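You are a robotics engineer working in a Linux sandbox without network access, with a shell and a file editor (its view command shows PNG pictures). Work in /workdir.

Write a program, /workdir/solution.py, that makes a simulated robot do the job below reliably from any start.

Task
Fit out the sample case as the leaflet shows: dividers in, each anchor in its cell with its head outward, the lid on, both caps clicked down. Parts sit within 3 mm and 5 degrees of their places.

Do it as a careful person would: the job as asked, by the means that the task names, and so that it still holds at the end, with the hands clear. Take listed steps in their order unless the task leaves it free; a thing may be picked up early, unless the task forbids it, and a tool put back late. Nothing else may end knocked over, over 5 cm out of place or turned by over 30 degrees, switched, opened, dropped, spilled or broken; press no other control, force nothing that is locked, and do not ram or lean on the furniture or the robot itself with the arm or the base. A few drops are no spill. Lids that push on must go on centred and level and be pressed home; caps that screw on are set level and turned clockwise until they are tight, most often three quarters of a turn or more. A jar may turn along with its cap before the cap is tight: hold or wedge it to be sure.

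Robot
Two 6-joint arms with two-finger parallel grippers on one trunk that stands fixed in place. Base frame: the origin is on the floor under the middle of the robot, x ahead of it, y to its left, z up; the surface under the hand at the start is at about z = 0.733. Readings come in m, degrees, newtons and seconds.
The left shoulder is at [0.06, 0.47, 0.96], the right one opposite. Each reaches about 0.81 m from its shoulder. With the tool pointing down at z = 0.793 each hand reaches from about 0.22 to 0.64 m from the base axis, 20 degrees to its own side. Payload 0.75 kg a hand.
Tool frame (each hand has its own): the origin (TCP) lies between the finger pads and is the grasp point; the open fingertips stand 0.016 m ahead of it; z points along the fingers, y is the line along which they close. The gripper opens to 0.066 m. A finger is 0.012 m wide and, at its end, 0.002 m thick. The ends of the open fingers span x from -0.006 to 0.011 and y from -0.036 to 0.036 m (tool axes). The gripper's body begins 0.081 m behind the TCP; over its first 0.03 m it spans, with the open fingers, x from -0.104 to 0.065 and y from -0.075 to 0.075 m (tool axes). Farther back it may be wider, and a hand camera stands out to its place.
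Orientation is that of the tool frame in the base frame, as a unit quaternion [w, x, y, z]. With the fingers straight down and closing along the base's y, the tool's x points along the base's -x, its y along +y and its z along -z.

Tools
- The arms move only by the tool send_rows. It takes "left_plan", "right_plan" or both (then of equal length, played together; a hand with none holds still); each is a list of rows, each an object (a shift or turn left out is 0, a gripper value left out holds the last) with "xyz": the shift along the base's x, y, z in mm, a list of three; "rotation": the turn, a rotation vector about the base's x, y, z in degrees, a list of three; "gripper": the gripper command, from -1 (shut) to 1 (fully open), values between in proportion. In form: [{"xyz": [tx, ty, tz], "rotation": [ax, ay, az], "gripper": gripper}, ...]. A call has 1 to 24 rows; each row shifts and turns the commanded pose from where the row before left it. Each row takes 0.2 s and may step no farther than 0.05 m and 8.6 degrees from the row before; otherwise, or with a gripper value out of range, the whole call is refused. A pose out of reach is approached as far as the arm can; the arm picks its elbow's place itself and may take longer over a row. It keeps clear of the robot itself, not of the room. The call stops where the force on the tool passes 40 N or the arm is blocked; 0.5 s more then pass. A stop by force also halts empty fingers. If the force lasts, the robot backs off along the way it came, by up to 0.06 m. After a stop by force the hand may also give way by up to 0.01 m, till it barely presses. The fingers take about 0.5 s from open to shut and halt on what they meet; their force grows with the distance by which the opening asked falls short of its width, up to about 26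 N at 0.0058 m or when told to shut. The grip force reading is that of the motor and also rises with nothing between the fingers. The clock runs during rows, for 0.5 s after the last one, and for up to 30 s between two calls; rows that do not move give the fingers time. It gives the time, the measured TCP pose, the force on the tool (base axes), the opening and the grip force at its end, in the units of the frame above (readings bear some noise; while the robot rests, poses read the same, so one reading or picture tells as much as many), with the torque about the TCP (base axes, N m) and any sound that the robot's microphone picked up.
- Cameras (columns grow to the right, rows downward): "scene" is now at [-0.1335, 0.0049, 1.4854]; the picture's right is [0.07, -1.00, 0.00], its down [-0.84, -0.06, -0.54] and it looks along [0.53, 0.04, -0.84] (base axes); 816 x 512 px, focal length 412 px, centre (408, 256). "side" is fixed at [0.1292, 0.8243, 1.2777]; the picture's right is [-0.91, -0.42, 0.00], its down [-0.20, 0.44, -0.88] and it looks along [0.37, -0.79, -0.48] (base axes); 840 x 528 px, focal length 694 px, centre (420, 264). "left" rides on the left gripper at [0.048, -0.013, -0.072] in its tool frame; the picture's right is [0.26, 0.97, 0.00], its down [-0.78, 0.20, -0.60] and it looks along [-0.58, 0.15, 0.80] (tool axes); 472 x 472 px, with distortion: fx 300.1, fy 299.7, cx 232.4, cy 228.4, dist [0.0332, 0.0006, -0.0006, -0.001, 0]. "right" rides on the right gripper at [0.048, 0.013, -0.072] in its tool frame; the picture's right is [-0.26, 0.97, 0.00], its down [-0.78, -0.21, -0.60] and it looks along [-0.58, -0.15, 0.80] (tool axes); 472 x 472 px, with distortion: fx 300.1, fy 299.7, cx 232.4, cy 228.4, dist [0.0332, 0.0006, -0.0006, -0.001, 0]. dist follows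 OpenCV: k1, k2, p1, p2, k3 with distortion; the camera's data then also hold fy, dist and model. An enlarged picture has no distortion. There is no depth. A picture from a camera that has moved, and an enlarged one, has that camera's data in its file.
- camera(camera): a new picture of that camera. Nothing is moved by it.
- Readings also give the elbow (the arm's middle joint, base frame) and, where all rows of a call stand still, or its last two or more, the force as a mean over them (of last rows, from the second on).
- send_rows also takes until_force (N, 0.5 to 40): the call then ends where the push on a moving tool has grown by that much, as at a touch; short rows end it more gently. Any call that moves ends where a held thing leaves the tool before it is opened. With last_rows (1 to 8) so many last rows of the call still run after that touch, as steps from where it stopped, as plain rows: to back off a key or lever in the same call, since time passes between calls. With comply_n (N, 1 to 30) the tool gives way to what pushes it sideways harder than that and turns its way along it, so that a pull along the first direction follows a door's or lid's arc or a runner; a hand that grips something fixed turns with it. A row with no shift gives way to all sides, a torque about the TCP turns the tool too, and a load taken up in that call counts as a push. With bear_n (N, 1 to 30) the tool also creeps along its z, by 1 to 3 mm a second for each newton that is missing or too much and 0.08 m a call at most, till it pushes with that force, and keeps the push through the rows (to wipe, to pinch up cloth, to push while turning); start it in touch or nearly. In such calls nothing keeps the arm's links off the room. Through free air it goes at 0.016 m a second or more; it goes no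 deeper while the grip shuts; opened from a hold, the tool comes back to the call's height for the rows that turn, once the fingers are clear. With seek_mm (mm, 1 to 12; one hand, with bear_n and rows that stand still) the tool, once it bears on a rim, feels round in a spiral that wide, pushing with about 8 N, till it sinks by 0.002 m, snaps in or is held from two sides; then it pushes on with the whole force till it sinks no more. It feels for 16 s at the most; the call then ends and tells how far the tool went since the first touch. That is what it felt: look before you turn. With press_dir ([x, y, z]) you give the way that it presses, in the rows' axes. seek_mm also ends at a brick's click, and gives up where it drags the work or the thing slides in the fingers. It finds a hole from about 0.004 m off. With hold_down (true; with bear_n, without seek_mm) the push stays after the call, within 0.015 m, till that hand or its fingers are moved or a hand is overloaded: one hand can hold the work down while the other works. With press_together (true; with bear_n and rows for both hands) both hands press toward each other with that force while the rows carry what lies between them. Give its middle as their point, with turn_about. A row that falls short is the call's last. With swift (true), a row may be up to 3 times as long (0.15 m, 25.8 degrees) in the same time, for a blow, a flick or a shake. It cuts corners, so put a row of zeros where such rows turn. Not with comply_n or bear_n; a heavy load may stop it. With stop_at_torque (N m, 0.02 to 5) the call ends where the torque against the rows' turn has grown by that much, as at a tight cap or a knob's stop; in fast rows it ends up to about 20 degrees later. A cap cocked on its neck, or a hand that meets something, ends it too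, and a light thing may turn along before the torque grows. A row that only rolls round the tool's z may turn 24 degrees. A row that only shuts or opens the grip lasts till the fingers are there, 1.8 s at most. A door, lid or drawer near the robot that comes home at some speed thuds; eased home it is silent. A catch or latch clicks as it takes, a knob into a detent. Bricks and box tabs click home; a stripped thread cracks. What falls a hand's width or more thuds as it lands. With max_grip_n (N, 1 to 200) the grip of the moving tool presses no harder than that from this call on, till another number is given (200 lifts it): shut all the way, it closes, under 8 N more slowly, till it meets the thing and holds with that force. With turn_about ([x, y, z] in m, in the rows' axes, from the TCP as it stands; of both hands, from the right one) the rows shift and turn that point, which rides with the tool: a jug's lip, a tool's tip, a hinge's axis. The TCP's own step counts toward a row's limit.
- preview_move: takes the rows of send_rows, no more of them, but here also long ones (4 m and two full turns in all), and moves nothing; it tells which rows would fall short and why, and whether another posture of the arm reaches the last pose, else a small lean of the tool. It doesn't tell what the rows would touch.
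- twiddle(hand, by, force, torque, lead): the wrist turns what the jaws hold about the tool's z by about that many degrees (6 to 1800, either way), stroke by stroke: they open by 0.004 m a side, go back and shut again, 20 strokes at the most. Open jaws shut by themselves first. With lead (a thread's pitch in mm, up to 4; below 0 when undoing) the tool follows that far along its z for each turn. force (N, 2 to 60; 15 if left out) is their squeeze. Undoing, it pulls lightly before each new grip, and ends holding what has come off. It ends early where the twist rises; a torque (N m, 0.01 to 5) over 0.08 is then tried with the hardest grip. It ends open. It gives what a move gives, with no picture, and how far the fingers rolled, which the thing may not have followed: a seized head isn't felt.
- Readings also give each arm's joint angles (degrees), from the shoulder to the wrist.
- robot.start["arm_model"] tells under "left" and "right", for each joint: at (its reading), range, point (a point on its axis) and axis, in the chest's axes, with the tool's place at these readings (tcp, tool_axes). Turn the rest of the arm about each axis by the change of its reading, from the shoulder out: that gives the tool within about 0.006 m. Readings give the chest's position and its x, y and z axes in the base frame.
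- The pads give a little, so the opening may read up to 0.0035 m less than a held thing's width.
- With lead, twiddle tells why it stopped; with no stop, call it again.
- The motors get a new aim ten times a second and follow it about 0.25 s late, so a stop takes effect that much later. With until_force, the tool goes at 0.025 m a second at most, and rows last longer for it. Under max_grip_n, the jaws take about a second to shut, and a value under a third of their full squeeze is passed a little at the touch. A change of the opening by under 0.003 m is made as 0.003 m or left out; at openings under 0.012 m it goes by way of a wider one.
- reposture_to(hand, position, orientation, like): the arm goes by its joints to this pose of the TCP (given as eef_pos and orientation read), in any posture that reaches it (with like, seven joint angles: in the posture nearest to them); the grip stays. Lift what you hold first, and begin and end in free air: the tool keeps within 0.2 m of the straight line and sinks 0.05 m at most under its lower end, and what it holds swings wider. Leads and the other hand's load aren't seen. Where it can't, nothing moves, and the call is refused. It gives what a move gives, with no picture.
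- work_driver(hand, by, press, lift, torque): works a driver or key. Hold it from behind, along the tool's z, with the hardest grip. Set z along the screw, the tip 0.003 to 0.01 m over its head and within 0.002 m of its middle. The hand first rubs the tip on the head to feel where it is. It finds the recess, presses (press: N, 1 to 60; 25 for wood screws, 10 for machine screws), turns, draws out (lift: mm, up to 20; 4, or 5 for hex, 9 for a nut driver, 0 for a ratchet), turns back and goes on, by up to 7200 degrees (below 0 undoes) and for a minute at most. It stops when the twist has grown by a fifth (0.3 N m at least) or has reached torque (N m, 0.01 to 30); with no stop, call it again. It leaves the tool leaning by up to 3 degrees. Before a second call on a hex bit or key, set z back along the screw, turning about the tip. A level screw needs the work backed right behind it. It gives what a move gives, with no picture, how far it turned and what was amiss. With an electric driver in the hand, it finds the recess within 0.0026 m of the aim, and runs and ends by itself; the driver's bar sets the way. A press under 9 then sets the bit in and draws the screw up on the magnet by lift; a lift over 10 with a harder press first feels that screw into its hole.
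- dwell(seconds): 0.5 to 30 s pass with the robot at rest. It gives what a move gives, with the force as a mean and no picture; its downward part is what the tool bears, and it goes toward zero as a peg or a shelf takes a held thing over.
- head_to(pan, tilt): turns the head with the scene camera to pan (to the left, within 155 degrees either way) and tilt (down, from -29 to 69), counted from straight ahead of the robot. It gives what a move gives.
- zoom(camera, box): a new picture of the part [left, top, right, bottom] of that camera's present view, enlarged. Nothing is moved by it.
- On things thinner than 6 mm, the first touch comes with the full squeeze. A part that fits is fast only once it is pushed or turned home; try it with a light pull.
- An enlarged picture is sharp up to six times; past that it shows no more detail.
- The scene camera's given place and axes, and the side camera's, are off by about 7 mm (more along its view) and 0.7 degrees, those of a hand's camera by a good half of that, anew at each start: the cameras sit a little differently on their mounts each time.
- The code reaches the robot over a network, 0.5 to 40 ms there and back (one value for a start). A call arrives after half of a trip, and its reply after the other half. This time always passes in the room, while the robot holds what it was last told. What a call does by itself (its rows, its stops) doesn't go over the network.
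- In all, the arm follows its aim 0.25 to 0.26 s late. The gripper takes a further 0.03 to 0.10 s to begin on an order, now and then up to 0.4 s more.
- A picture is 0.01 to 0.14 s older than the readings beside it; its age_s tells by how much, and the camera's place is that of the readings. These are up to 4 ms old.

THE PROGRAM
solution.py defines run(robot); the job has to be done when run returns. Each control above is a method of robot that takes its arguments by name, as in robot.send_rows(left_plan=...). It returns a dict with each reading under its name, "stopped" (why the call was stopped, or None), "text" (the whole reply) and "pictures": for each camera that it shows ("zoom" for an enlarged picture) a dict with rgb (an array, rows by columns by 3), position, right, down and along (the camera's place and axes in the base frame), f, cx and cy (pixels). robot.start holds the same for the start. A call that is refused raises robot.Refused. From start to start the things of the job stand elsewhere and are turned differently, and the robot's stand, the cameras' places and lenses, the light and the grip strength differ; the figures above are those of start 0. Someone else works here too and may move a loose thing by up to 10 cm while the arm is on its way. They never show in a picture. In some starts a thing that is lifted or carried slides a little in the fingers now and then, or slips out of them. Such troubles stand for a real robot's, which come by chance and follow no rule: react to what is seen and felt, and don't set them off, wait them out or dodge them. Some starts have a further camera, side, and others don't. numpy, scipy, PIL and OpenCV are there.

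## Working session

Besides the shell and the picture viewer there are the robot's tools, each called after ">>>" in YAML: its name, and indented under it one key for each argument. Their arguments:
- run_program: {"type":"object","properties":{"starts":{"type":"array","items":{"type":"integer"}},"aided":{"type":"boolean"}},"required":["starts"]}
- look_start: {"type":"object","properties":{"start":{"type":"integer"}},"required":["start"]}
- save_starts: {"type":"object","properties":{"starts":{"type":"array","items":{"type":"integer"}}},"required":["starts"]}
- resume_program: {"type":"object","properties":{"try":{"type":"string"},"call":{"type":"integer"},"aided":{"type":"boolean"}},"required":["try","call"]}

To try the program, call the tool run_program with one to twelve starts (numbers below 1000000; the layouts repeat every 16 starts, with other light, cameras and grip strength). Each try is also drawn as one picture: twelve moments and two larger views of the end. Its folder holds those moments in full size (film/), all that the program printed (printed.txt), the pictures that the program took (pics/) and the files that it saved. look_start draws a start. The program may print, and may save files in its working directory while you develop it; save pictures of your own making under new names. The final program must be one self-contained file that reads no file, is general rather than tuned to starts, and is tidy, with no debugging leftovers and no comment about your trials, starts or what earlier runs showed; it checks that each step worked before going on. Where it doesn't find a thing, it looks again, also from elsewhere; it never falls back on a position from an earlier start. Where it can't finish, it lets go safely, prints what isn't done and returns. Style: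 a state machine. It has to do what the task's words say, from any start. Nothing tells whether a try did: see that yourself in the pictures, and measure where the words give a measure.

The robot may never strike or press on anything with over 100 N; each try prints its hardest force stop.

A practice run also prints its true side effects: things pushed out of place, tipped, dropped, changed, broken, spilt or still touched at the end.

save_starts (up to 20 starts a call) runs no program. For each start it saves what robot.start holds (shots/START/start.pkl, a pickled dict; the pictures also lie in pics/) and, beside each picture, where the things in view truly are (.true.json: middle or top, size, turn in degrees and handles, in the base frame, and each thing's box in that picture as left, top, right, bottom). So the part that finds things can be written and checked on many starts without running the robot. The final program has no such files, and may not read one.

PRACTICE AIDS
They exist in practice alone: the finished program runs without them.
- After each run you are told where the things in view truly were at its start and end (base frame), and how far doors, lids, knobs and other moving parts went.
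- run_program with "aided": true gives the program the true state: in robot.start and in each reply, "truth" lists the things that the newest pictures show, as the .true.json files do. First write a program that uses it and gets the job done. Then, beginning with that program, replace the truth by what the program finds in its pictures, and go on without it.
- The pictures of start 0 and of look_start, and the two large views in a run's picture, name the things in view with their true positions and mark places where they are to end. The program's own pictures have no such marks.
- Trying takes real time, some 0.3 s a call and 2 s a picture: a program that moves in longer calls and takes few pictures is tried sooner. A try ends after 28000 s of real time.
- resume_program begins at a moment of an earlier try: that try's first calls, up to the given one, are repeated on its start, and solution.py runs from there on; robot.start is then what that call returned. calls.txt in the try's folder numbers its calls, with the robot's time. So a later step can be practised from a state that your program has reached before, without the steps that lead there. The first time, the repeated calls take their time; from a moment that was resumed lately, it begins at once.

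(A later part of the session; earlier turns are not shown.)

```bash
cd /workdir && cat src/70_parts.py src/80_bench.py
```

```text
# ---------------------------------------------------------------------------------------------- parts

HALF_TURN = turn(z=np.pi)
QUARTER_TURNS = [turn(z=k * np.pi / 2) for k in range(4)]
SLIDES = [spread(x=-5), spread(x=5)]
CELL_LEANS = (0, -9, 9, -17, 17, -24, 24, -32)  # degrees by which a hand may lean along a cell
ANY_COLOUR = range(WOOD, PAPER)

Grasp = collections.namedtuple("Grasp", "pose width gap cost")
Grasp.__doc__ = "The hand's pose in a part's frame, the part's width there, the opening to come with, and a handicap."


def pinch(point, yaw, lean=0, depth=3.0):
    """The hand's pose with its fingertips a little past a point, leaning about the line along which it closes.

    The angles are in degrees.
    """
    return shift(*point) @ downward(yaw * DEG, lean * DEG) @ shift(z=depth) @ inverse(PINCH)


def perches_on(heights, half_length):
    """The steps that lift each end of a part by one of the heights."""
    return [spread(z=(a + b) / 2, ry=(a - b) / (2 * half_length) / DEG) for a in heights for b in heights]


def slips_by(depths, swing):
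    """The steps by which a part may slide along, sink by one of the depths and turn by up to swing degrees."""
    ways = itertools.product((0, -11, 11), depths, range(-swing, swing + 1, 8))
    return [spread(x=x, z=-depth, ry=angle) for x, depth, angle in sorted(ways, key=norm)[1:]]


class Part(Body):
    """A thing on the table. Its pose counts only while it is found, and so is the thing that it lies in.

    pattern, height and turns tell how to search an overview for it, lies how it may rest on a spot found so,
    and proof what share of its outline has to show there.
    seats are the poses in the case in which it is where it belongs; entry is the height over a seat at which it
    begins to go in, drop the height from which it may fall into it, and slack how far the fingers open for that.
    play is how far a look may correct its pose, and twist how far it may correct its roll between the fingers.
    strays are the ways in which it may have shifted unseen, perches those in which it may have stuck over its seat,
    and slips those in which it may have moved in a hand.
    """

    pattern, height, turns, lies, proof = None, 0, 36, [np.eye(4)], 0.5
    seats, symmetries, entry, drop, slack = [], [np.eye(4)], 0, 0, 14
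    play, twist, strays, perches, slips = spread(0.5, 0.5, rz=0.5), spread(), SLIDES, [], []

    def __init__(self, name, shape):
        super().__init__(name, shape)
        self.found = False
        self.bounds = Shape([(UNKNOWN, box(*zip(shape.low, shape.high)))]).wireframe(15)

    def known(self):
        return all(frame.found for frame in self.lineage() if isinstance(frame, Part))

    def middle(self):
        return apply(self.world(), (self.shape.low + self.shape.high) / 2)

    def corners(self, margin=0.0):
        return apply(self.world(), box(*zip(self.shape.low - margin, self.shape.high + margin)))

    def ends(self):
        """The points of the part that must be right when it goes into its seat."""
        return np.array([[self.shape.low[0], 0, 0], [self.shape.high[0], 0, 0]])

    def miss(self, seat):
        """How far the ends of a part that lies in the case are from their places in a seat."""
        return min((apply(self.pose, self.ends()) - apply(seat @ symmetry, self.ends())
                    for symmetry in self.symmetries), key=norm)

    def in_case(self):
        return isinstance(self.parent, Case) and self.found

    def sits_in(self, seat):
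        return self.in_case() and np.abs(self.miss(seat)).max() < 2.6

    def seated(self):
        return any(self.sits_in(seat) for seat in self.seats)

    def stance(self):
        """The frame in which its grasps are given."""
        return self.world()

    def grasps(self, final):
        """The ways to take it: for putting it into its seat if final, else for setting it down elsewhere."""
        return []

    def suits(self, hand, leeway=0):
        """Whether a hand that grips it in that pose can put it into its seat, with some degrees of leeway."""
        return True

    def hand_at(self, grasp):
        return self.stance() @ grasp.pose

    def hand_for(self, target, hand, final):
        """Where a hand that holds the part has to go so that the part comes to a target."""
        return target @ inverse(self.world()) @ hand


class Leaflet(Part):
    pattern = [(ANY_COLOUR, [patch(222, 40)])]
    lies = [turn(z=k * np.pi / 2) @ shift(x=-40) for k in (-1, 1)]


class Case(Part):
    pattern, height, lies = [((FELT,), [patch(CASE_X - 14, CASE_Y - 14)])], 21, QUARTER_TURNS

    def grasps(self, final):
        spots = [((x, k * (CASE_Y - WALL / 2)), 0) for x in (-80, -50, -20, 20, 50, 80) for k in (-1, 1)]
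        spots += [((k * (CASE_X - WALL / 2), y), 90) for y in (-66, -38, 38, 66) for k in (-1, 1)]
        return [Grasp(pinch((*point, RIM - depth), yaw + flip, lean), WALL, gap, abs(lean) / 100 + cost)
                for point, yaw in spots for flip in (0, 180) for lean in (0, -12, 12, -25, 25, -38)
                for depth, gap, cost in ((15, 26, 0), (5, 18, 1.5))]

    @staticmethod
    def viewpoints():
        """The poses of an open hand in which its camera looks into all the cells."""
        return [Grasp(side @ shift(55 - 5.5 * lean, 0, 290) @ downward(0, lean * DEG), 0, FULL_GAP, abs(lean) / 100)
                for side in (np.eye(4), HALF_TURN) for lean in (0, 10, -10, -20)]

    @staticmethod
    def distances(points):
        """How far points of the case's frame lie outside its outline, seen from above."""
        sizes = np.abs(points[..., :2])
        return np.minimum(*[np.linalg.norm(np.maximum(sizes - half, 0), axis=-1)
                            for half in ([CASE_X, CASE_Y], [LID_X, 12])])


class Rack(Part):
    pattern = [((RED,), [patch(CROSS_HALF, 9, y=-52)]), ((WHITE,), [patch(LONG_HALF, 48, y=13)])]
    height, lies = 22, QUARTER_TURNS


class Divider(Part):
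    symmetries, entry = [np.eye(4), HALF_TURN], RIM - FLOOR
    height, proof, slips = DIVIDER_HEIGHT / 2, 0.7, slips_by((0, 8, 16), 40)

    def __init__(self, rack, slot):
        self.cross = slot == 0
        if self.cross:
            super().__init__("cross divider", divider_shape(RED, CROSS_HALF, GROOVES, True))
            self.seats = [shift(z=FLOOR) @ turn(z=np.pi / 2)]
        else:
            super().__init__(f"long divider {slot}", divider_shape(WHITE, LONG_HALF, (0.0,), False))
            self.seats = [shift(y=y, z=FLOOR) for y in GROOVES]
        self.slot = shift(y=RACK_PITCH * (slot - 2), z=RACK_FLOOR)
        self.pose, self.parent, self.found = self.slot, rack, True
        self.pattern = [(self.shape.colours[:1], [patch(self.shape.high[0], 6)])]
        self.perches = perches_on((0, 8, 16, 24, 30), self.shape.high[0])

    @property
    def play(self):
        return Part.play if self.parent is None else spread(0.5, 0.1, rx=0.3, rz=0.05)

    def grasps(self, final):
        return [Grasp(pinch((x, 0, DIVIDER_HEIGHT - depth), yaw, lean), 3, 17,
                      cost + abs(lean) / 60 + abs(x) / 100 + (abs(x) > 50))
                for x in ((0, -36, 36) if self.cross else (-20, 20, -40, 40, -65, 65))
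                for yaw in (0, 180) for lean in (0, -10, 10, -20, 20, -30)
                for depth, cost in ((11, 0), (7, 0.6), (4, 1.4))]


class Anchor(Part):
    height, turns, proof = 10, 24, 0.6
    entry, slack, slips = RIM - FLOOR, 3.2, slips_by([0], 24)
    drop = 11.0  # any deeper in a cell, upright fingers have no room to open
    perches = [spread(y=y, z=z, ry=k * z) for y in (-4, 4) for z, k in ((0, 0), (10, -1), (10, 1))]

    # The rolls, in degrees, in which it is sought. It is set aside with the first and seated with the last:
    # a hook that lies flat would roll away at the least jolt, so it gets its heavy side turned down.
    ROLLS = {"eye": (0, -60, 60, 0), "hook": (-55, 0, -180, -125, -90)}

    FLAT = 30  # the roll from one flat of the washer's rim, on which it can rest, to the next
    HEAD = box(range(24, 49), range(-13, 14), [0])  # the points at which the kinds differ

    def __init__(self, metal, head):
        super().__init__(f"{METAL_NAME[metal]} {head} anchor", anchor_shape(metal, head))
        self.metal, self.pattern = metal, [((metal,), [patch(46, 4.5)])]
        self.round, self.lopsided, rolls = head not in self.ROLLS, head == "hook", self.ROLLS.get(head, [0])
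        self.play, self.twist = spread(0.5, 0.5, rx=0 if self.round else 1, rz=0.5), spread(rx=4 * self.lopsided)
        self.strays = SLIDES + [spread(y=y, rx=0 if self.round else -5 * y) for y in (-5, 5)]
        self.washer = WASHER_AT[head]
        self.waist = min(0, self.washer - 21)  # where it is best taken
        self.lies = [side @ lying_anchor(head, roll)
                     for roll in dict.fromkeys(rolls) for side in (np.eye(4), HALF_TURN)]
        outward = turn(z=np.pi * (CELL_X[metal] < 0))
        self.seats = [shift(CELL_X[metal], CELL_Y[head], FLOOR) @ outward @ lying_anchor(head, rolls[-1])]

    def sits_in(self, seat):
        return self.in_case() and np.all(np.abs(self.miss(seat)) < [9, 13, 5])

    def off_centre(self):
        """How far it lies from the middle of its cell: toward its head, and across the case."""
        return self.miss(self.seats[0]).mean(axis=0)[:2] * [np.sign(CELL_X[self.metal]), 1]

    def stance(self):
        return self.world() @ turn(x=-roll_of(self.world()))

    def to_roll(self, target):
        """By how many degrees it is to be rolled on its way to a target, so that it lands there without rolling."""
        angle = 0 if self.round else wrap(roll_of(target) - roll_of(self.world())) / DEG
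        return angle if self.lopsided else self.FLAT * round(angle / self.FLAT)

    def tilt_at(self, target, hand):
        """How far a hand that grips it in that pose will be tilted about its axis when it is at a target."""
        grasp = inverse(self.world()) @ hand
        return wrap(roll_of(target) - np.arctan2(-grasp[1, 2], -grasp[2, 2]))

    def suits(self, hand, leeway=0):
        return not self.lopsided or abs(self.tilt_at(self.seats[0], hand)) < (9 + leeway) * DEG

    def grasps(self, final):
        """The hand may be tilted about the anchor's axis: to get at it, or to roll it on the way.

        A hook is best taken so that the fingers don't hide its bow from the hand's camera.
        """
        to_roll = self.to_roll((self.seats if final else self.lies)[0])
        if not final:
            tilts = (-45, *range(-40, 41, 10), 45) if self.round else range(-45, 46, 5)
            ways = (0, -20, self.washer - 16 - self.waist), range(-54, 37, 6), tilts
        elif self.round:
            ways = [0], CELL_LEANS, (0, -self.FLAT, self.FLAT)
        else:
            ways = [0], CELL_LEANS, [np.clip(-to_roll, -37, 37)] if abs(to_roll) < 41 else []
        return [Grasp(turn(x=tilt * DEG) @ pinch((self.waist + x, 0, 0), yaw, lean, 3.5 - abs(tilt) / 30),
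                      2 * SLEEVE_RADIUS, 30 - abs(tilt) / 4,
                      abs(lean) / 100 + max(abs(tilt), abs(tilt + to_roll)) / 30 + abs(x) / 60
                      + self.lopsided * yaw / 500)
                for yaw, x, lean, tilt in itertools.product((0, 180), *ways)]

    @staticmethod
    def touches(x, gap):
        """The ways to set the fingertips, that far apart, astride its sleeve."""
        height = np.sqrt(SLEEVE_RADIUS ** 2 - gap ** 2 / 4)
        return [Grasp(pinch((x, 0, height + 5 * np.sin(abs(lean) * DEG)), yaw, lean, 0), 0, gap, abs(lean) / 40)
                for yaw in (0, 180) for lean in CELL_LEANS]

    def hand_for(self, target, hand, final):
        """The anchor is rolled on from its target as far as it takes to spare the hand a needless or a great tilt.

        A round one has to come down on a flat. A hook will roll back by itself, so it is shifted as well.
        """
        tilt, limit = self.tilt_at(target, hand), 0 if final or self.round else 30 * DEG
        roll = np.clip(tilt, -limit, limit) - tilt
        if self.round and not final:
            roll = self.FLAT * DEG * round(roll / DEG / self.FLAT)
        way = np.cross(target[:3, 0], UP) * np.clip(roll * self.lies[0][2, 3], -2, 2) * self.lopsided
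        return shift(*way) @ target @ turn(x=roll) @ inverse(self.world()) @ hand


class Lid(Part):
    pattern = [((RED,), [patch(LID_X, 2, y=k * (LID_Y - 4)) for k in (-1, 1)]
                + [patch(2, LID_Y, x=k * (LID_X - 4)) for k in (-1, 1)])]
    height, turns = 3, 90
    pane = Shape([(UNKNOWN, box((0.5 - LID_X, LID_X - 0.5), (0.5 - LID_Y, LID_Y - 0.5), (0.5, LID_PANE - 0.1)))])
    seats, symmetries, entry, drop, slack = [shift(z=RIM)], [np.eye(4), HALF_TURN], PIN_TOP - RIM, 3, 18
    perches, slips = perches_on((0, PIN_TOP - RIM), PIN_X), slips_by((0, 7), 16)

    def grasps(self, final):
        ways = [(90, 2 * HANDLE_X, 32, 0), (0, 2 * HANDLE_Y, FULL_GAP, 1)]
        return [Grasp(pinch((0, 0, HANDLE_TOP - 9), yaw + flip, lean), width, gap, cost + abs(lean) / 60)
                for yaw, width, gap, cost in ways for flip in (0, 180) for lean in range(-48, 37, 6)]


class Cap(Part):
    pattern, height, turns = [((BLACK,), [lathe([(0, 8)], 2)])], 10, 1
    seats = [shift(x=k * PIN_X, z=RIM + LID_PANE) for k in (-1, 1)]
    symmetries, entry = [turn(z=yaw * DEG) for yaw in range(0, 360, 30)], PIN_TOP - RIM - LID_PANE
    drop, play, perches = 5, spread(0.5, 0.5), [spread(z=z) for z in (0, 5, 10)]

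    def ends(self):
        return np.array([[0, 0, 0], [0, 0, 10]])

    def sits_in(self, seat):
        return self.in_case() and np.all(np.abs(self.miss(seat)) < [3.5, 3.5, 9])

    def grasps(self, final):
        return [Grasp(pinch((0, 0, 10), yaw, lean), 2 * CAP_RADIUS, 36, abs(lean) / 50)
                for yaw in range(0, 360, 15) for lean in ((0, -12, 12, -24) if final else range(-55, 41, 5))]

    def touches(self):
        """The ways to put the fingertips on top of it."""
        return [Grasp(pinch((0, 0, CAP_HEIGHT), yaw, lean, depth=0), 0, 0, abs(lean) / 15)
                for yaw in range(0, 360, 15) for lean in (0, -10, 10, -20, 20)]


# ---------------------------------------------------------------------------------------------- bench

TILES = [box((x, x + 390), (y, y + 440), (0, 40)) for x in (150, 500) for y in (-640, -220, 200)]
HAND_PLAY = spread(2, 2, 2, 0.6, 0.6, 0.6)
GRIP_PLAY = spread(3, 0.4, 3, 1, 4, 0.5)
SEEN = 0.5  # the share of its outline by which a thing counts as seen


class Bench:
    """Knows where the things on the table are, and keeps that up to date by looking."""

    def __init__(self, link, arms):
        self.link, self.arms = link, arms
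        self.leaflet, self.case = Leaflet("leaflet", leaflet_shape()), Case("case", case_shape())
        self.rack, self.lid = Rack("rack", rack_shape()), Lid("lid", lid_shape())
        self.dividers = [Divider(self.rack, slot) for slot in range(5)]
        self.anchors = [Anchor(metal, head) for metal in CELL_X for head in CELL_Y]
< truncated lines 304-394 >
...3] - [0, side * CASE_Y, 0])[1]
            if seen.sum() > 30 and facing > 0.2:
                red = view.tints(view.sample(pixels[None, seen]))[0, :, :2].sum(axis=1) > 0.5
                votes += side * facing * np.clip(red.mean() / 0.25 - 1, -1, 2)
        self.label_seen = self.label_seen or abs(votes) > 0.1
        if votes > 0.1:
            for part in self.parts:
                if part.parent is self.case:
                    part.pose = HALF_TURN @ part.pose
            self.case.pose = self.case.pose @ HALF_TURN

    def find_in_case(self, part, views):
        results = [(0.6, part.pose, part.parent, False)]
        for seat in self.free_seats(part):
            part.pose, part.parent, part.found = seat, self.case, True
            fit = self.refit_in_case(part, views)
            results.append((fit.share() * (fit.matches() > 25), part.pose, self.case, True))
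        _, part.pose, part.parent, part.found = max(results, key=first)

    def refit_in_case(self, part, views):
        """Fits a part in the case. It is taken to rest at its seat's height unless it shows to be stuck higher."""
        last, was_seated = part.pose, part.seated()
        if not was_seated:
            part.pose = min(part.seats, key=lambda seat: norm(part.miss(seat)))
        fit = self.refit(part, part, views, part.play * 6, [], part.strays)
        resting, part.pose = part.pose, last
        perched = self.refit(part, part, views, spread(3, 3, 4, 3, 3, 2), [], part.perches if fit.share() < 0.6 else [])
        if not part.seated() and perched.share() > max(SEEN, fit.share() + 0.1):
            return perched
        part.pose = resting if was_seated or fit.share() > SEEN / 2 else last
        return fit

    def find_missing(self, overview):
        for part in (self.case, self.rack, self.lid, self.leaflet):
            if not part.found:
                self.find(part, overview)
        if not self.levelled:
            self.level(overview)
        if self.rack.found:
            self.check_rack(overview)
        for metal in CELL_X:
            self.find_anchors([a for a in self.anchors if a.metal == metal and not a.found], overview)
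        for part in self.caps + self.dividers:
            if not part.found:
                self.find(part, overview)

    def check_rack(self, overview):
        """Looks which dividers are in their slots, and seeks lost ones there and standing on the ribs beside them."""
        racked = [divider for divider in self.dividers if divider.parent is self.rack]
        for divider in racked:
            divider.found = True
        self.confirm(racked, overview.views)
        for divider in (divider for divider in self.dividers if not divider.found):
            lost = divider.proof, divider.pose, divider.parent, False
            perches = [perch + spread(y=y) for perch in perches_on((RACK_RIB, 0), 60) for y in (0, -6, 6)]
            divider.pose, divider.parent, divider.found = divider.slot, self.rack, True
            fit = self.refit(divider, divider, overview.views, spread(8, 3, 0.3, 3, 0.3, 2), perches)
            perched = fit.share() * (fit.matches() > 40), divider.world(), None, True
            _, divider.pose, divider.parent, divider.found = max(lost, perched, key=first)

    def level(self, overview):
        """Corrects the head camera's height and tilt so that the big things lie flat on the table."""
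        free = {part: spread(20, 20, rz=2) if part.parent is None else spread(2, 0.3) for part in self.found()}
        for reach in (6, 3):
            Fit(overview.views, [part for part in self.found() if part is not self.leaflet], self.bodies(),
                {**free, self.camera: spread(3, 3, 15, 1, 1, 1)}, reach)
        overview.layers.clear()
        self.table = overview.table = overview.find_table()
        self.levelled = True

    def try_poses(self, part, poses, views):
        """Fits a missing part from some poses. Gives the best share of its outline seen, and that pose.

        Only a little of the outline is excused for being hidden, or any straight edge could pass for the part.
        """
        targets, free = self.group(part), {part: spread(8, 8, rz=6)}
        if not self.levelled:
            free[self.camera] = spread(0, 0, 15)
        reaches, results = (25, 12, 4) if part.shape.high[1] > 50 else (12, 4), []
        for pose in poses:
            part.place(pose)
            fits = [Fit(views, targets, self.bodies() + targets, free, reach) for reach in reaches]
            pose, sight, eye = part.pose, part.middle() - self.camera.pose[:3, 3], self.camera.pose[2, 3]
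            whole = sum(Outline(view, body, targets, 1).count for view in views for body in targets)
            share = min(fits[-1].share(), fits[-1].matches() / (0.7 * whole + 1))
            fits[0].undo()
            parallax = sight[:2] / sight[2] * (eye - self.camera.pose[2, 3])
            results.append((share, shift(*parallax) @ pose))
        return max(results, key=first)

    def try_along(self, anchor, pose, views):
        """Fits a missing anchor from a pose, and from farther along its axis if only its sides have fitted."""
        best = self.try_poses(anchor, [pose], views)
        if 0.45 < best[0] < 0.85:
            poses = [shift(*pose[:2, 0] * x) @ best[1] for x in (-9, 9)]
            best = max(best, self.try_poses(anchor, poses, views), key=first)
        return best

    def find(self, part, overview):
        """Seeks a part by its own colours, and then as anything that covers as much of the table."""
        plan = [apply(inverse(part.world()), member.corners()) * [1, 1, 0] for member in self.group(part)]
        spots = (spot for pattern in (part.pattern, [(ANY_COLOUR, plan)])
                 for spot, _ in overview.search(pattern, part.height, self.bodies(), 3, part.turns))
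        best = part.proof, part.pose, part.parent, False
        for spot in spots:
            share, pose = self.try_poses(part, [spot @ lie for lie in part.lies], overview.views)
            if part is self.rack:
                share, pose = self.try_poses(part, [pose @ shift(y=k * RACK_PITCH) for k in (-1, 0, 1)], overview.views)
            best = max(best, (share, pose, None, True), key=first)
            if share > 0.7:
                break
        _, part.pose, part.parent, part.found = best
        self.label_seen &= part is not self.case or any(anchor.seated() for anchor in self.anchors)

    def find_fallen_lid(self, overview):
        """Seeks the lid off the table's plane: on top of other things, or leaning on them."""
        lid, results = self.lid, [(0.6, self.lid.pose, self.lid.parent, False)]
        for spot, _ in overview.search(lid.pattern, RIM, [], 3, lid.turns):
            lid.place(raised(spot, RIM))
            for reach in (25, 25, 12, 4):
                fit = Fit(overview.views, [lid], self.bodies() + [lid], {lid: spread(20, 20, 20, 5, 5, 6)}, reach)
            if fit.matches() > 100 and lid.pose[2, 3] > 6:
                apart = Case.distances(apply(inverse(self.case.world()) @ lid.pose, lid.bounds)).min()
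                lid.place(lid.pose, None if apart else self.case)
                results.append((fit.share(), lid.pose, lid.parent, True))
        _, lid.pose, lid.parent, lid.found = max(results, key=first)

    def find_anchors(self, anchors, overview):
        """Finds anchors of one metal, and tells them apart by their heads."""
        if not anchors:
            return
        spots = overview.search(anchors[0].pattern, Anchor.height, self.bodies(), len(anchors) + 3, Anchor.turns)
        scores, poses = np.zeros((len(spots), len(anchors))), {}
        for row, (spot, _) in enumerate(spots):
            view = overview.views[0]
            if view.camera is self.camera:
                view = self.close_up(apply(spot, patch(60, 20)))
            for column, anchor in enumerate(anchors):
                likenesses = [self.likeness(anchor, spot @ lie, view) for lie in anchor.lies]
                scores[row, column], poses[row, column] = max(likenesses, key=first)
        for row, column in zip(*linear_sum_assignment(-scores)):
            anchor = anchors[column]
            anchor.pose, anchor.found = poses[row, column], scores[row, column] > anchor.proof - 0.1

    def likeness(self, anchor, pose, view):
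        """Fits a missing anchor from a pose. Gives how well its outline and its head suit the view, and its pose."""
        share, anchor.pose = self.try_along(anchor, pose, [view])
        mismatch = view.mismatch(anchor, apply(anchor.stance(), Anchor.HEAD), self.bodies())
        return (share > anchor.proof) * (share - mismatch), anchor.pose

    # Looking from a hand

    def locate_hand(self, arm, view, depth=200, lost=False):
        """Fits a hand's pose to what its camera sees at about that depth. Tells whether it fitted."""
        doubt, predicted = arm.calibration.doubt(arm.drive.joints()) + lost * np.diag(3 * HAND_PLAY) ** 2, arm.hand.pose
        deviations = np.repeat([np.sqrt(np.trace(doubt[k:k + 3, k:k + 3]) / 3) for k in (0, 3)], 3)
        reach = min(25.0, 2.5 * (deviations[0] + depth * deviations[3]))
        guesses = np.random.default_rng(0).multivariate_normal(np.zeros(6), 2 * doubt, 24 if deviations[0] > 4 else 0)
        results = []
        for guess in [np.zeros(6), *guesses]:
            arm.hand.pose = moved(predicted, guess)
            for distance in (reach, 8) if reach > 8 else (reach,):
                fit = Fit([view], self.scenery(), self.bodies(), {arm.hand: deviations}, distance)
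            results.append((fit.share(), arm.hand.pose))
            if fit.share() > 0.7:
                break
        share, pose = max(results, key=first)
        arm.hand.pose = pose if share > 0.4 else predicted
        return share > 0.4

    def refit(self, part, frame, views, play, guesses, far_guesses=()):
        """Fits a part by moving a frame, from where that is and from guesses around it. Gives the best fit."""
        start, results = frame.pose, []
        for guess, enough in [(g, 0.93) for g in (spread(), *guesses)] + [(g, 0.7) for g in far_guesses]:
            if results and max(results, key=first)[0] > enough:
                break
            frame.pose = start
            frame.nudge(guess)
            for reach in (5, 3):
                fit = Fit(views, [part], self.bodies(), {frame: play}, reach)
            results.append((fit.share() - 0.01 * bool(results), frame.pose, fit))
        _, frame.pose, fit = max(results, key=first)
        return fit

    def refit_in_hand(self, arm, views):
        """Fits a held part. It is taken not to have slipped or rolled unless that clearly shows."""
        part = arm.held
        best = self.refit(part, arm.grip, views, GRIP_PLAY, SLIDES)
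        doubts = [(arm.grip, PINCH, GRIP_PLAY, part.slips)] * (best.share() < 0.7)
        doubts += [(part, part.pose, part.twist * 3, [part.twist * k for k in (-5, 5, -10, 10)])] * any(part.twist)
        for frame, start, play, guesses in doubts:
            last, frame.pose = frame.pose, start
            fit = self.refit(part, frame, views, play, guesses)
            if fit.share() > best.share() + 0.08:
                best = fit
            else:
                frame.pose = last
        return best

    def identify(self, anchor, views):
        """Checks from close by that an anchor on the table is of the kind and lies the way round that is supposed."""
        pose, anchor.found = anchor.pose, False
        results = [(self.try_poses(anchor, [pose], views)[0] + 0.15, anchor, pose)]
        for other in self.anchors:
            if other.metal == anchor.metal and other.parent is None:
                with other.imagined_at(pose):
                    for lie in other.lies:
                        share, fitted = self.try_along(other, flat(pose) @ lie, views)
                        results.append((share, other, fitted))
        _, other, fitted = max(results, key=first)
        other.pose, other.found = fitted, True
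        if other is not anchor or fitted[:3, 0] @ pose[:3, 0] < 0:
            raise Setback(f"the {anchor.name} has been mistaken")

    def follow(self, part, view):
        """Refits a thing that may have shifted a little on the table, in a view of the head's camera."""
        before, results = part.pose, []
        for reach in (3, 12, 25):
            part.pose = before
            Fit([view], [part], self.bodies(), {part: spread(reach, reach, rz=reach / 3)}, reach)
            fit = Fit([view], [part], self.bodies(), {part: spread(1, 1, rz=0.3)}, 3)
            if len(fit.misfits()) < 20 or fit.share() > 0.72:
                return
            results.append((fit.share(), part.pose))
        share, part.pose = max(results, key=first)
        if share < SEEN:
            part.pose = before
            raise Setback(f"the {part.name} is not where it was")

    def look(self, arm, part=None):
        """Measures the hand, the part that it holds or is about to take, and what lies around them."""
        around = arm.hand.pose[:3, 3] if part is None else part.middle()
        at_case = part is not None and norm(around - self.case.middle()) < 170
        views = [arm.view()] + (self.case_views([other for other in self.arms if other is not arm]) if at_case else
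                                [self.close_up(apply(shift(*around[:2], 30), patch(130, 200)))])
        free = {other: other.play for other in self.scenery()}
        free.update({view.camera.parent: HAND_PLAY for view in views if view.camera is not self.camera})
        if not self.locate_hand(arm, views[0]) and part is None:
            raise Setback(f"the {arm.side} camera does not see what it should")
        if part is not None:
            if part is arm.held:
                fit = self.refit_in_hand(arm, views)
                free[arm.grip], free[part] = spread(1, 0.3, 1, 0.5, 1, 0.3), part.twist
            elif part.parent is self.case:
                fit = self.refit_in_case(part, views)
            else:
                fit = self.refit(part, part, views, part.play * 6, part.strays)
                if isinstance(part, Anchor) and 0.3 < fit.share() < 0.8:
                    self.identify(part, views)
            if fit.share() < 0.4:
                part.found = part.parent is not self.case
                raise Setback(f"the {part.name} is not where it was")
        fit = Fit(views, self.found(), self.bodies(), free, 3)
        for each in self.arms:
            if each.hand in free:
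                each.seen_at(fit.covariance(each.hand) if fit.share(camera=each.camera) > 0.4 else None)
        return fit

    def search(self, arm):
        """Looks for missing things with the camera of a hand."""
        view = arm.view()
        self.locate_hand(arm, view)
        overview = Overview([view])
        self.table = overview.table = overview.table | self.table
        self.find_missing(overview)
```

```bash
cd /workdir && sed -n 15,112p src/80_bench.py
```

```text
        self.rack, self.lid = Rack("rack", rack_shape()), Lid("lid", lid_shape())
        self.dividers = [Divider(self.rack, slot) for slot in range(5)]
        self.anchors = [Anchor(metal, head) for metal in CELL_X for head in CELL_Y]
        self.caps = [Cap(f"{which} cap", cap_shape()) for which in ("first", "second")]
        self.kit = [*self.dividers, *self.anchors, self.lid, *self.caps]
        self.parts = [self.leaflet, self.case, self.rack, *self.kit]
        self.table, self.levelled, self.label_seen = None, False, False
        self.link.act("head_to", pan=0, tilt=52)
        picture = self.link.picture("scene")
        self.camera = Camera("scene", picture, raised(given_pose(picture), -USUAL_TABLE_HEIGHT))
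        self.platform = Body("platform", platform_shape(), inverse(given_pose(picture)), self.camera)
        View(self.camera, picture)

    def found(self):
        return [part for part in self.parts if part.known()]

    def scenery(self):
        return [part for part in self.found() if all(part is not arm.held for arm in self.arms)]

    def group(self, part):
        """A part and what lies in it."""
        return [other for other in self.parts if other is part or other.found and other.parent is part]

    def free_seats(self, part):
        others = [other for other in self.kit if type(other) is type(part) and other is not part]
        return [seat for seat in part.seats if not any(other.sits_in(seat) for other in others)]

    def bodies(self):
        floor = [Body("floor", Beyond(self.table))] * self.levelled
        return self.found() + floor + [self.platform] + [body for arm in self.arms for body in arm.bodies]

    def close_up(self, points):
        return View(self.camera, self.link.picture("scene", self.camera.box_around(points)))

    def case_views(self, arms):
        """Close-ups of the case by the head's camera and by those of parked arms."""
        views = [self.close_up(self.case.corners(35))]
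        self.follow(self.case, views[0])
        for arm in arms:
            arm.update()
            view = arm.view(apply(self.case.world(), box((-135, 135), (-100, 100), (0, 70))))
            if self.locate_hand(arm, view, 600) or self.locate_hand(arm, view, 600, lost=True):
                views.append(view)
        return views

    # Finding things

    def survey(self):
        """Looks over the whole table with the head's camera."""
        overview = Overview([self.close_up(tile) for tile in TILES], self.table)
        self.confirm([part for part in self.scenery() if part.parent is None], overview.views)
        if not self.case.found:
            self.find(self.case, overview)
        if self.case.found and all(arm.calibrated for arm in self.arms):
            if not self.lid.found:
                self.find_fallen_lid(overview)
            self.inspect()
        self.find_missing(overview)

    def confirm(self, parts, views):
        """Forgets the things that should be in sight and are not."""
        fits = [Fit(views, self.group(part), self.bodies(), {part: part.play * 4}, 4) for part in parts]
        for part, fit in zip(parts, fits):
            if len(fit.misfits()) > 20 and fit.share() < SEEN:
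                fit.undo()
                part.found = False

    def inspect(self, closely=False):
        """Looks into the case from three sides: at its label, at what should be there, and for what has gone missing.

        Only when a hand looks in closely are things forgotten that don't show.
        """
        views = self.case_views(self.arms)
        hands = {view.camera.parent: HAND_PLAY for view in views[1:]}
        Fit(views, self.scenery(), self.bodies(), {self.case: self.case.play, **hands}, 3)
        if not any(anchor.seated() for anchor in self.anchors):
            self.read_label(views)
        for part in self.kit:
            if part.in_case():
                fit = self.refit_in_case(part, views)
                part.found = not closely or len(fit.misfits()) < 20 or fit.share() > SEEN
        for part in self.kit:
            if not part.found:
                self.find_in_case(part, views)

    def read_label(self, views):
        """Turns the case's frame, if need be, so that the label is on its -y wall."""
        votes = 0
        for side, view in itertools.product((-1, 1), views):
            spots = apply(self.case.world(), box(range(-50, 51, 4), [side * CASE_Y], (12, 15, 22, 25)))
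            local = apply(inverse(view.camera.world()), spots)
            pixels = view.pixels(local)
            seen = view.contains(pixels, 2) & (np.abs(view.cast(pixels, self.bodies())[0] - local[:, 2]) < 1)
            facing = side * unit((inverse(self.case.world()) @ view.camera.world())[:3, 3] - [0, side * CASE_Y, 0])[1]
            if seen.sum() > 30 and facing > 0.2:
                red = view.tints(view.sample(pixels[None, seen]))[0, :, :2].sum(axis=1) > 0.5
                votes += side * facing * np.clip(red.mean() / 0.25 - 1, -1, 2)
        self.label_seen = self.label_seen or abs(votes) > 0.1
```

```bash
cd /workdir && cat src/85_plans.py
```

```text
# ---------------------------------------------------------------------------------------------- plans

Plan = collections.namedtuple("Plan", "arm part grasp target final")
Plan.__doc__ = "Which arm takes which part how, and its target: a seat in the case if final, else a pose on the table."

MAX_STRAIN = 1.13
LEEWAY = 6  # degrees by which a part, once it is held, may be rolled further than was allowed on taking it
SWING = 25 * DEG  # how far a part may turn between the fingers on its way


class Planner:
    """Chooses grasps, places and ways that the arms can manage without touching anything else."""

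    def __init__(self, bench):
        self.bench, self.arms = bench, bench.arms
        self.palm = palm_shape().wireframe(14)
        self.fingers = {k: finger_shape(k, BLACK).wireframe(4) for k in (-1, 1)}
        self.failures = collections.Counter()

    @contextlib.contextmanager
    def trying(self, plan):
        """Notes if a grasp meets with a setback, so that others get their turn."""
        try:
            yield
        except Setback:
            self.failures[plan.arm, plan.part, plan.grasp.pose.tobytes()] += 1
            raise

    def free_arms(self):
        return [arm for arm in self.arms if not arm.held]

    def hand_points(self, gap):
        return np.vstack([self.palm] + [points + [0, k * gap / 2, 0] for k, points in self.fingers.items()])

    def remoteness(self, points):
        """The level distances of points from the nearer shoulder."""
        return np.min([np.linalg.norm(points[..., :2] - arm.chain.shoulder[:2], axis=-1) for arm in self.arms], axis=0)

    def clearance(self, points, ignore=(), limit=20.0):
        """How near the points come to the things on the table and to the robot's platform."""
        return min((body.shape.distance(apply(inverse(body.world()), points), limit)
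                    for body in self.bench.scenery() + [self.bench.platform] if body not in ignore), default=limit)

    def effort(self, arm, pose, gap, ignore):
        """What speaks against holding the hand so: strain and lack of room."""
        strain = arm.chain.strain(pose)
        if strain > MAX_STRAIN:
            return np.inf
        points, platform, read = apply(pose, self.hand_points(gap)), self.bench.platform, arm.as_read(pose)
        room = min(self.clearance(points, [*ignore, platform]), points[:len(self.palm), 2].min(),
                   *(platform.shape.distance(apply(backed(read, height), self.palm), 20) for height in (0, 30)))
        return strain ** 2 + 12 * max(0, strain - 1.04) + 3 * max(0, 1 - room / 8) ** 2 if room > 0 else np.inf

    def picks(self, part, grasps, count=100, ignore=()):
        """The cheapest ways to get at a part, each as its cost, the arm and the grasp."""
        for arm in self.arms:
            if arm.held is part:
                return [(0, arm, arm.plan.grasp._replace(pose=inverse(part.stance()) @ arm.hand.pose))]
        picks = []
        for grasp, arm in itertools.product(sorted(grasps, key=lambda grasp: grasp.cost), self.free_arms()):
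            if len(picks) == count and grasp.cost > picks[-1][0]:
                break
            cost = (grasp.cost + self.failures[arm, part, grasp.pose.tobytes()] / 2
                    + self.effort(arm, part.hand_at(grasp), grasp.gap, [part, *ignore]))
            if cost < np.inf:
                picks = sorted(picks + [(cost, arm, grasp)], key=first)[:count]
        return picks

    def plans(self, part, targets, final):
        """Yields the ways to take a part to targets, given as (handicap, pose), the easiest first.

        The poses are seats in the case if final, else they are counted from the table.
        """
        picks = self.picks(part, part.grasps(final), 100 if final else 16)
        options = sorted(((cost + handicap, arm, grasp, target) for cost, arm, grasp in picks
                          for handicap, target in targets), key=first)
        ready = []
        for cost, arm, grasp, target in options:
            while ready and ready[0][0] <= cost:
                yield ready.pop(0)[1]
            take = part.hand_at(grasp)
            put = part.hand_for(raised(self.bench.case.world() @ target, 24) if final else target, take, final)
            cost += self.effort(arm, put, grasp.width if final else grasp.gap, [part])
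            cost += 0.03 * norm(difference(put, take)[3:])
            if cost < np.inf and (not final or part.suits(take, LEEWAY)):
                ready = sorted(ready + [(cost, Plan(arm, part, grasp, target, final))], key=first)
        yield from (plan for _, plan in ready)

    def seats_for(self, part, case_pose):
        """The free seats for a part. Of two loose caps, each gets the pin on its side."""
        seats = self.bench.free_seats(part)
        if isinstance(part, Cap) and all(cap.found for cap in self.bench.caps):
            side = part.middle()[1] - np.mean([cap.middle()[1] for cap in self.bench.caps])
            return [max(seats, key=lambda seat: side * (case_pose @ seat)[1, 3])]
        return seats

    def seat_plan(self, part, seats=None):
        seats = seats or self.seats_for(part, self.bench.case.pose)
        targets = [(0, seat @ symmetry) for seat in seats for symmetry in part.symmetries]
        return next(self.plans(part, targets, True), None)

    def touch_plan(self, part, touches):
        """The best of the ways to put the fingertips on a part that is in its seat."""
        for _, arm, grasp in self.picks(part, touches):
            return Plan(arm, part, grasp, next(filter(part.sits_in, part.seats)), True)
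        raise Setback(f"no hand reaches the {part.name}")

    def viewpoint(self):
        """An arm that is to look into the case, and the pose of its hand for that."""
        case = self.bench.case
        for _, arm, grasp in self.picks(case, case.viewpoints(), 1):
            return arm, case.hand_at(grasp)
        raise Setback("no hand can look into the case")

    def free_places(self, part, keep_clear):
        """Poses on the table, with handicaps, in which a part is easy to take and off the patches to keep clear."""
        taken = np.float32(~self.bench.table)
        taken[:cells_of([225, 0])[0]] = 1
        for other in self.bench.found():
            if other is not part:
                paint(taken, other.corners(12 if other.shape.high[2] > 25 else 0), 1)
        for points in keep_clear:
            paint(taken, points, 1)
        room = cv2.distanceTransform(np.uint8(taken == 0), cv2.DIST_L2, 5) * GRID_STEP
        spots = np.array(list(itertools.product(range(260, 720, 10), range(-600, 601, 10))), float)
        stretch, way = self.remoteness(spots), np.linalg.norm(spots - part.middle()[:2], axis=1)
        places, (length, width) = [], part.shape.high[:2] - [0, 10]
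        footprint = box(np.linspace(-length, length, 7), np.linspace(-width, width, 7), [0])
        for yaw in np.arange(-180, 180, 30) * DEG:
            heading = turn(z=yaw_of(part.world()) + yaw)
            covered = spots[:, None] + apply(heading, footprint)[:, :2]
            free = np.minimum(room[cells_of(covered)].min(axis=1) + 10, room[cells_of(spots)])
            cost = way / 500 + np.maximum(0, 50 - free) / 15 + np.maximum(0, stretch - 490) / 60
            cost[(free < 30) | (way < 25) | (stretch > 700) | (stretch < 240)] = np.inf
            while cost.min() < np.inf:
                places.append((cost.min(), shift(*spots[cost.argmin()]) @ heading @ part.lies[0]))
                cost[np.linalg.norm(spots - spots[cost.argmin()], axis=1) < 55] = np.inf
        return places

    def aside_plan(self, part, case_poses, keep_clear=()):
        """A way to set a part down so that it can go on to one of its seats once the case is in its last pose.

        Failing that, it is a way to bring the part nearer, or to remove a neighbour that keeps the hands from it.
        A part that has swung too far between the fingers is set down aslant, so that the table levels it.
        """
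        case, lid = self.bench.case, self.bench.lid
        if not self.picks(part, part.grasps(False), 1):
            neighbour, hand = self.hindrance(part, len(keep_clear))
            return self.aside_plan(neighbour, case_poses, [*keep_clear, hand])
        swept = [apply(pose, patch(PIN_X + 20, CASE_Y + 20)) for pose in case_poses]
        places = self.free_places(part, [*keep_clear, *swept])
        if isinstance(part, Cap) and lid.seated() and not part.seated():
            places += [(1, lid.world() @ shift(x, y, LID_PANE) @ turn(z=yaw * DEG))
                       for x in (-40, 40) for y in (-50, 50) for yaw in range(0, 360, 30)]
        seats, fallback, dead_ends = self.seats_for(part, case_poses[-1]), None, []
        for plan in self.plans(part, places, False):
            if all(norm(difference(plan.target, other) / spread(150, 150, 30, 40, 40, 40)) > 1 for other in dead_ends):
                with part.imagined_at(plan.target), case.imagined_at(case_poses[-1]):
                    if self.seat_plan(part, seats):
                        return plan
                fallback = fallback or plan
                dead_ends += [plan.target @ symmetry for symmetry in part.symmetries]
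        if not fallback and any(arm.held is part for arm in self.arms):
            aslant = [(cost, pose @ turn(y=k * SWING)) for cost, pose in places for k in (-1, 1)]
            fallback = next(self.plans(part, aslant, False), None)
        if not fallback:
            raise Setback(f"there is no place for the {part.name}")
        return fallback

    def hindrance(self, part, depth):
        """The small part that lies most in the way of taking a part, and the points of the hand that would take it."""
        others = [other for other in self.bench.scenery()
                  if isinstance(other, (Anchor, Cap)) and other.parent is None and other is not part]
        picks = self.picks(part, part.grasps(False), 1, others)
        if not picks or depth > 2:
            raise Setback(f"no hand reaches the {part.name}")
        _, _, grasp = picks[0]
        hand = apply(part.world() @ grasp.pose, self.hand_points(grasp.gap))
        return min(others, key=lambda other: other.shape.distance(apply(inverse(other.world()), hand), 20)), hand

    def route(self, arm, goal):
        """Waypoints toward a goal: up, and across at the lowest height that is clear even if the load swings."""
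        points, start = self.hand_points(arm.gap), arm.hand.pose
        for swing in (0, -SWING, SWING) if arm.held else ():
            points = np.vstack([points, apply(arm.grip.pose @ turn(y=swing) @ arm.held.pose, arm.held.bounds)])
        routes = []
        for height in (65, 90, 120, 160, 210):
            up, over = (arm.within_reach(raised(pose, max(0, height - apply(pose, points)[:, 2].min())))
                        for pose in (start, goal))
            across = [*arm.level_stops(up, over), over] if arm.held else [over]
            poses = [arm.chain.forward(joints)[0] for joints in arm.path(across, 40, up)]
            routes.append((self.clearance(np.vstack([apply(pose, points) for pose in poses])), [up, *across]))
            if routes[-1][0] > 14:
                break
        return max(routes, key=first)[1]

    # Raking in what lies too far away

    def beyond_reach(self, part):
        """Whether a small part lies where no hand gets to it with a few mm to spare."""
        small = self.bench.anchors + self.bench.caps
        if part not in small or not part.found or self.remoteness(part.middle()) < 690:
            return False
        with part.imagined_at(shift(x=4) @ part.world()):
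            return not self.picks(part, part.grasps(False), 1, small)

    def strokes(self, part, divider):
        """The ways, each given as poses, along which the end of a divider can sweep a part nearer, the best first."""
        strokes = []
        for heading, length, end in itertools.product(range(0, 360, 10), (50, 90), (-1, 1)):
            frame = shift(*part.middle()[:2]) @ turn(z=heading * DEG)
            back = apply(inverse(frame), part.corners())[:, 1].min()
            way = [frame @ shift(end * (LONG_HALF - 26), back + y, 6) for y in np.linspace(-10, length, 5)]
            landing = shift(*frame[:3, 1] * length) @ part.world()
            gain = self.remoteness(part.middle()) - self.remoteness(landing[:3, 3])
            swept = np.vstack([apply(pose, divider.bounds) for pose in way] + [apply(landing, part.bounds)])
            if gain > 15 and self.clearance(swept, [part]) > 6:
                strokes.append((-gain, way))
        return [[pose @ symmetry for pose in way]
                for _, way in sorted(strokes, key=first) for symmetry in divider.symmetries]

    def rake_plan(self, part):
        """A way to borrow a long divider from its seat and the stroke with which it sweeps a part nearer, or None."""
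        plans = [Plan(arm, divider, grasp, next(filter(divider.sits_in, divider.seats)), True)
                 for divider in self.bench.dividers[1:]
                 for _, arm, grasp in self.picks(divider, divider.grasps(True), 400)]
        for way in self.strokes(part, self.bench.dividers[1]):
            for plan in sorted(plans, key=lambda plan: plan.grasp.cost):
                if all(self.effort(plan.arm, pose @ plan.grasp.pose, 3, [part]) < 1.5 for pose in way[::2]):
                    return plan, way
        return None

    # Moving the case

    def case_stretch(self, pose):
        """How far the arms must stretch, leaning the hands a little, to fill the case at a pose."""
        def stretch(part_middles, points, give):
            arm = min(self.arms, key=lambda arm: norm(arm.chain.shoulder - np.mean(part_middles, axis=0)))
            offsets = np.abs(apply(inverse(pose), arm.chain.shoulder) - points)[:, :2]
            return np.linalg.norm(np.maximum(offsets - give, 0), axis=1).max()

        bench = self.bench
        loose = [anchor for anchor in bench.anchors if not anchor.seated()]
        return max(stretch([anchor.middle() for anchor in loose], patch(55.5, 72), (55, 0)),
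                   stretch([bench.rack.middle()], patch(0, 54), (55, 0)),
                   stretch([bench.rack.middle()], patch(0, 0), (0, 35)))

    def case_way(self):
        """The poses through which to slide the case into reach, and the small parts that lie in that way."""
        bench, start = self.bench, self.bench.case.world()
        others = [part for part in bench.found() if bench.case not in part.lineage()]
        outlines = [apply(part.world(), part.bounds[part.bounds[:, 2] == part.shape.low[2]]) for part in others]
        points, firsts = np.vstack(outlines), np.cumsum([0] + [len(outline) for outline in outlines[:-1]])
        movable = np.array([isinstance(part, (Anchor, Cap)) and not self.beyond_reach(part) for part in others])

        def gaps(pose):
            return np.minimum.reduceat(Case.distances(apply(inverse(pose), points)), firsts)

        def cost_of(goal, margin=0):
            cells, feet = apply(goal, patch(55.5, 72)), apply(goal, patch(CASE_X - 30 - margin, CASE_Y - 35 - margin))
            if cells[:, 0].min() < 274 - margin or not bench.table[cells_of(feet)].all():
                return np.inf
            return max(self.case_stretch(goal), 545) + norm(difference(goal, start) / spread(40, 40, 40, 10, 10, 10))

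        goals = [shift(x, y) @ turn(z=yaw_of(start) + yaw * DEG)
                 for x in range(345, 430, 8) for y in range(-80, 101, 10) for yaw in range(-90, 91, 10)]
        inertia = 8 if len(bench.group(bench.case)) == 1 else 20
        best, margins = (cost_of(start, 12) - inertia, [start], []), np.minimum(gaps(start) - 2, 12)
        for cost, goal in sorted(((cost_of(goal), goal) for goal in goals), key=first):
            if cost >= best[0]:
                break
            for lag, swerve in ((1, 0), (2, 0), (0.6, 0), (1, -40), (1, 40)):
                way = [shift(y=swerve * np.sin(t * np.pi))
                       @ moved(start, difference(goal, start) * np.repeat([t, t ** lag], 3))
                       for t in np.linspace(0, 1, 11)]
                blocking = (np.min([gaps(pose) for pose in way], axis=0) < margins) | (gaps(goal) < 20)
                total = cost + 4 * blocking.sum() + abs(lag - 1) + abs(swerve) / 10
                if total < best[0] and not np.any(blocking & ~movable):
                    best = total, way, list(itertools.compress(others, blocking))
        return best[1:]

    def case_plan(self, way):
        """The hold on a wall of the case with which an arm gets farthest along a way, and that part of the way."""
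        case, options = self.bench.case, []
        for arm, grasp in itertools.product(self.free_arms(), case.grasps(False)):
            count = next((i for i, pose in enumerate(way) if arm.chain.stretch(pose @ grasp.pose) > 595), len(way))
            if count > 2:
                pull = unit((inverse(way[0]) @ way[count - 1] @ grasp.pose - grasp.pose)[:3, 3])
                lever = np.cross(grasp.pose[:3, 3], pull)
                options.append((grasp.cost + abs(lever[2]) / 80 + (len(way) - count) / 2, arm, grasp, count))
        best_cost, best = np.inf, None
        for cost, arm, grasp, count in sorted(options, key=first):
            for i in (0, count - 1, count // 2):
                if cost < best_cost:
                    with case.imagined_at(way[i]):
                        cost += self.effort(arm, way[i] @ grasp.pose, grasp.gap, [case]) / 2
            if cost < best_cost:
                best_cost, best = cost, Plan(arm, case, grasp, way[:count], False)
        if not best:
            raise Setback("no hand reaches the case")
        return best
```

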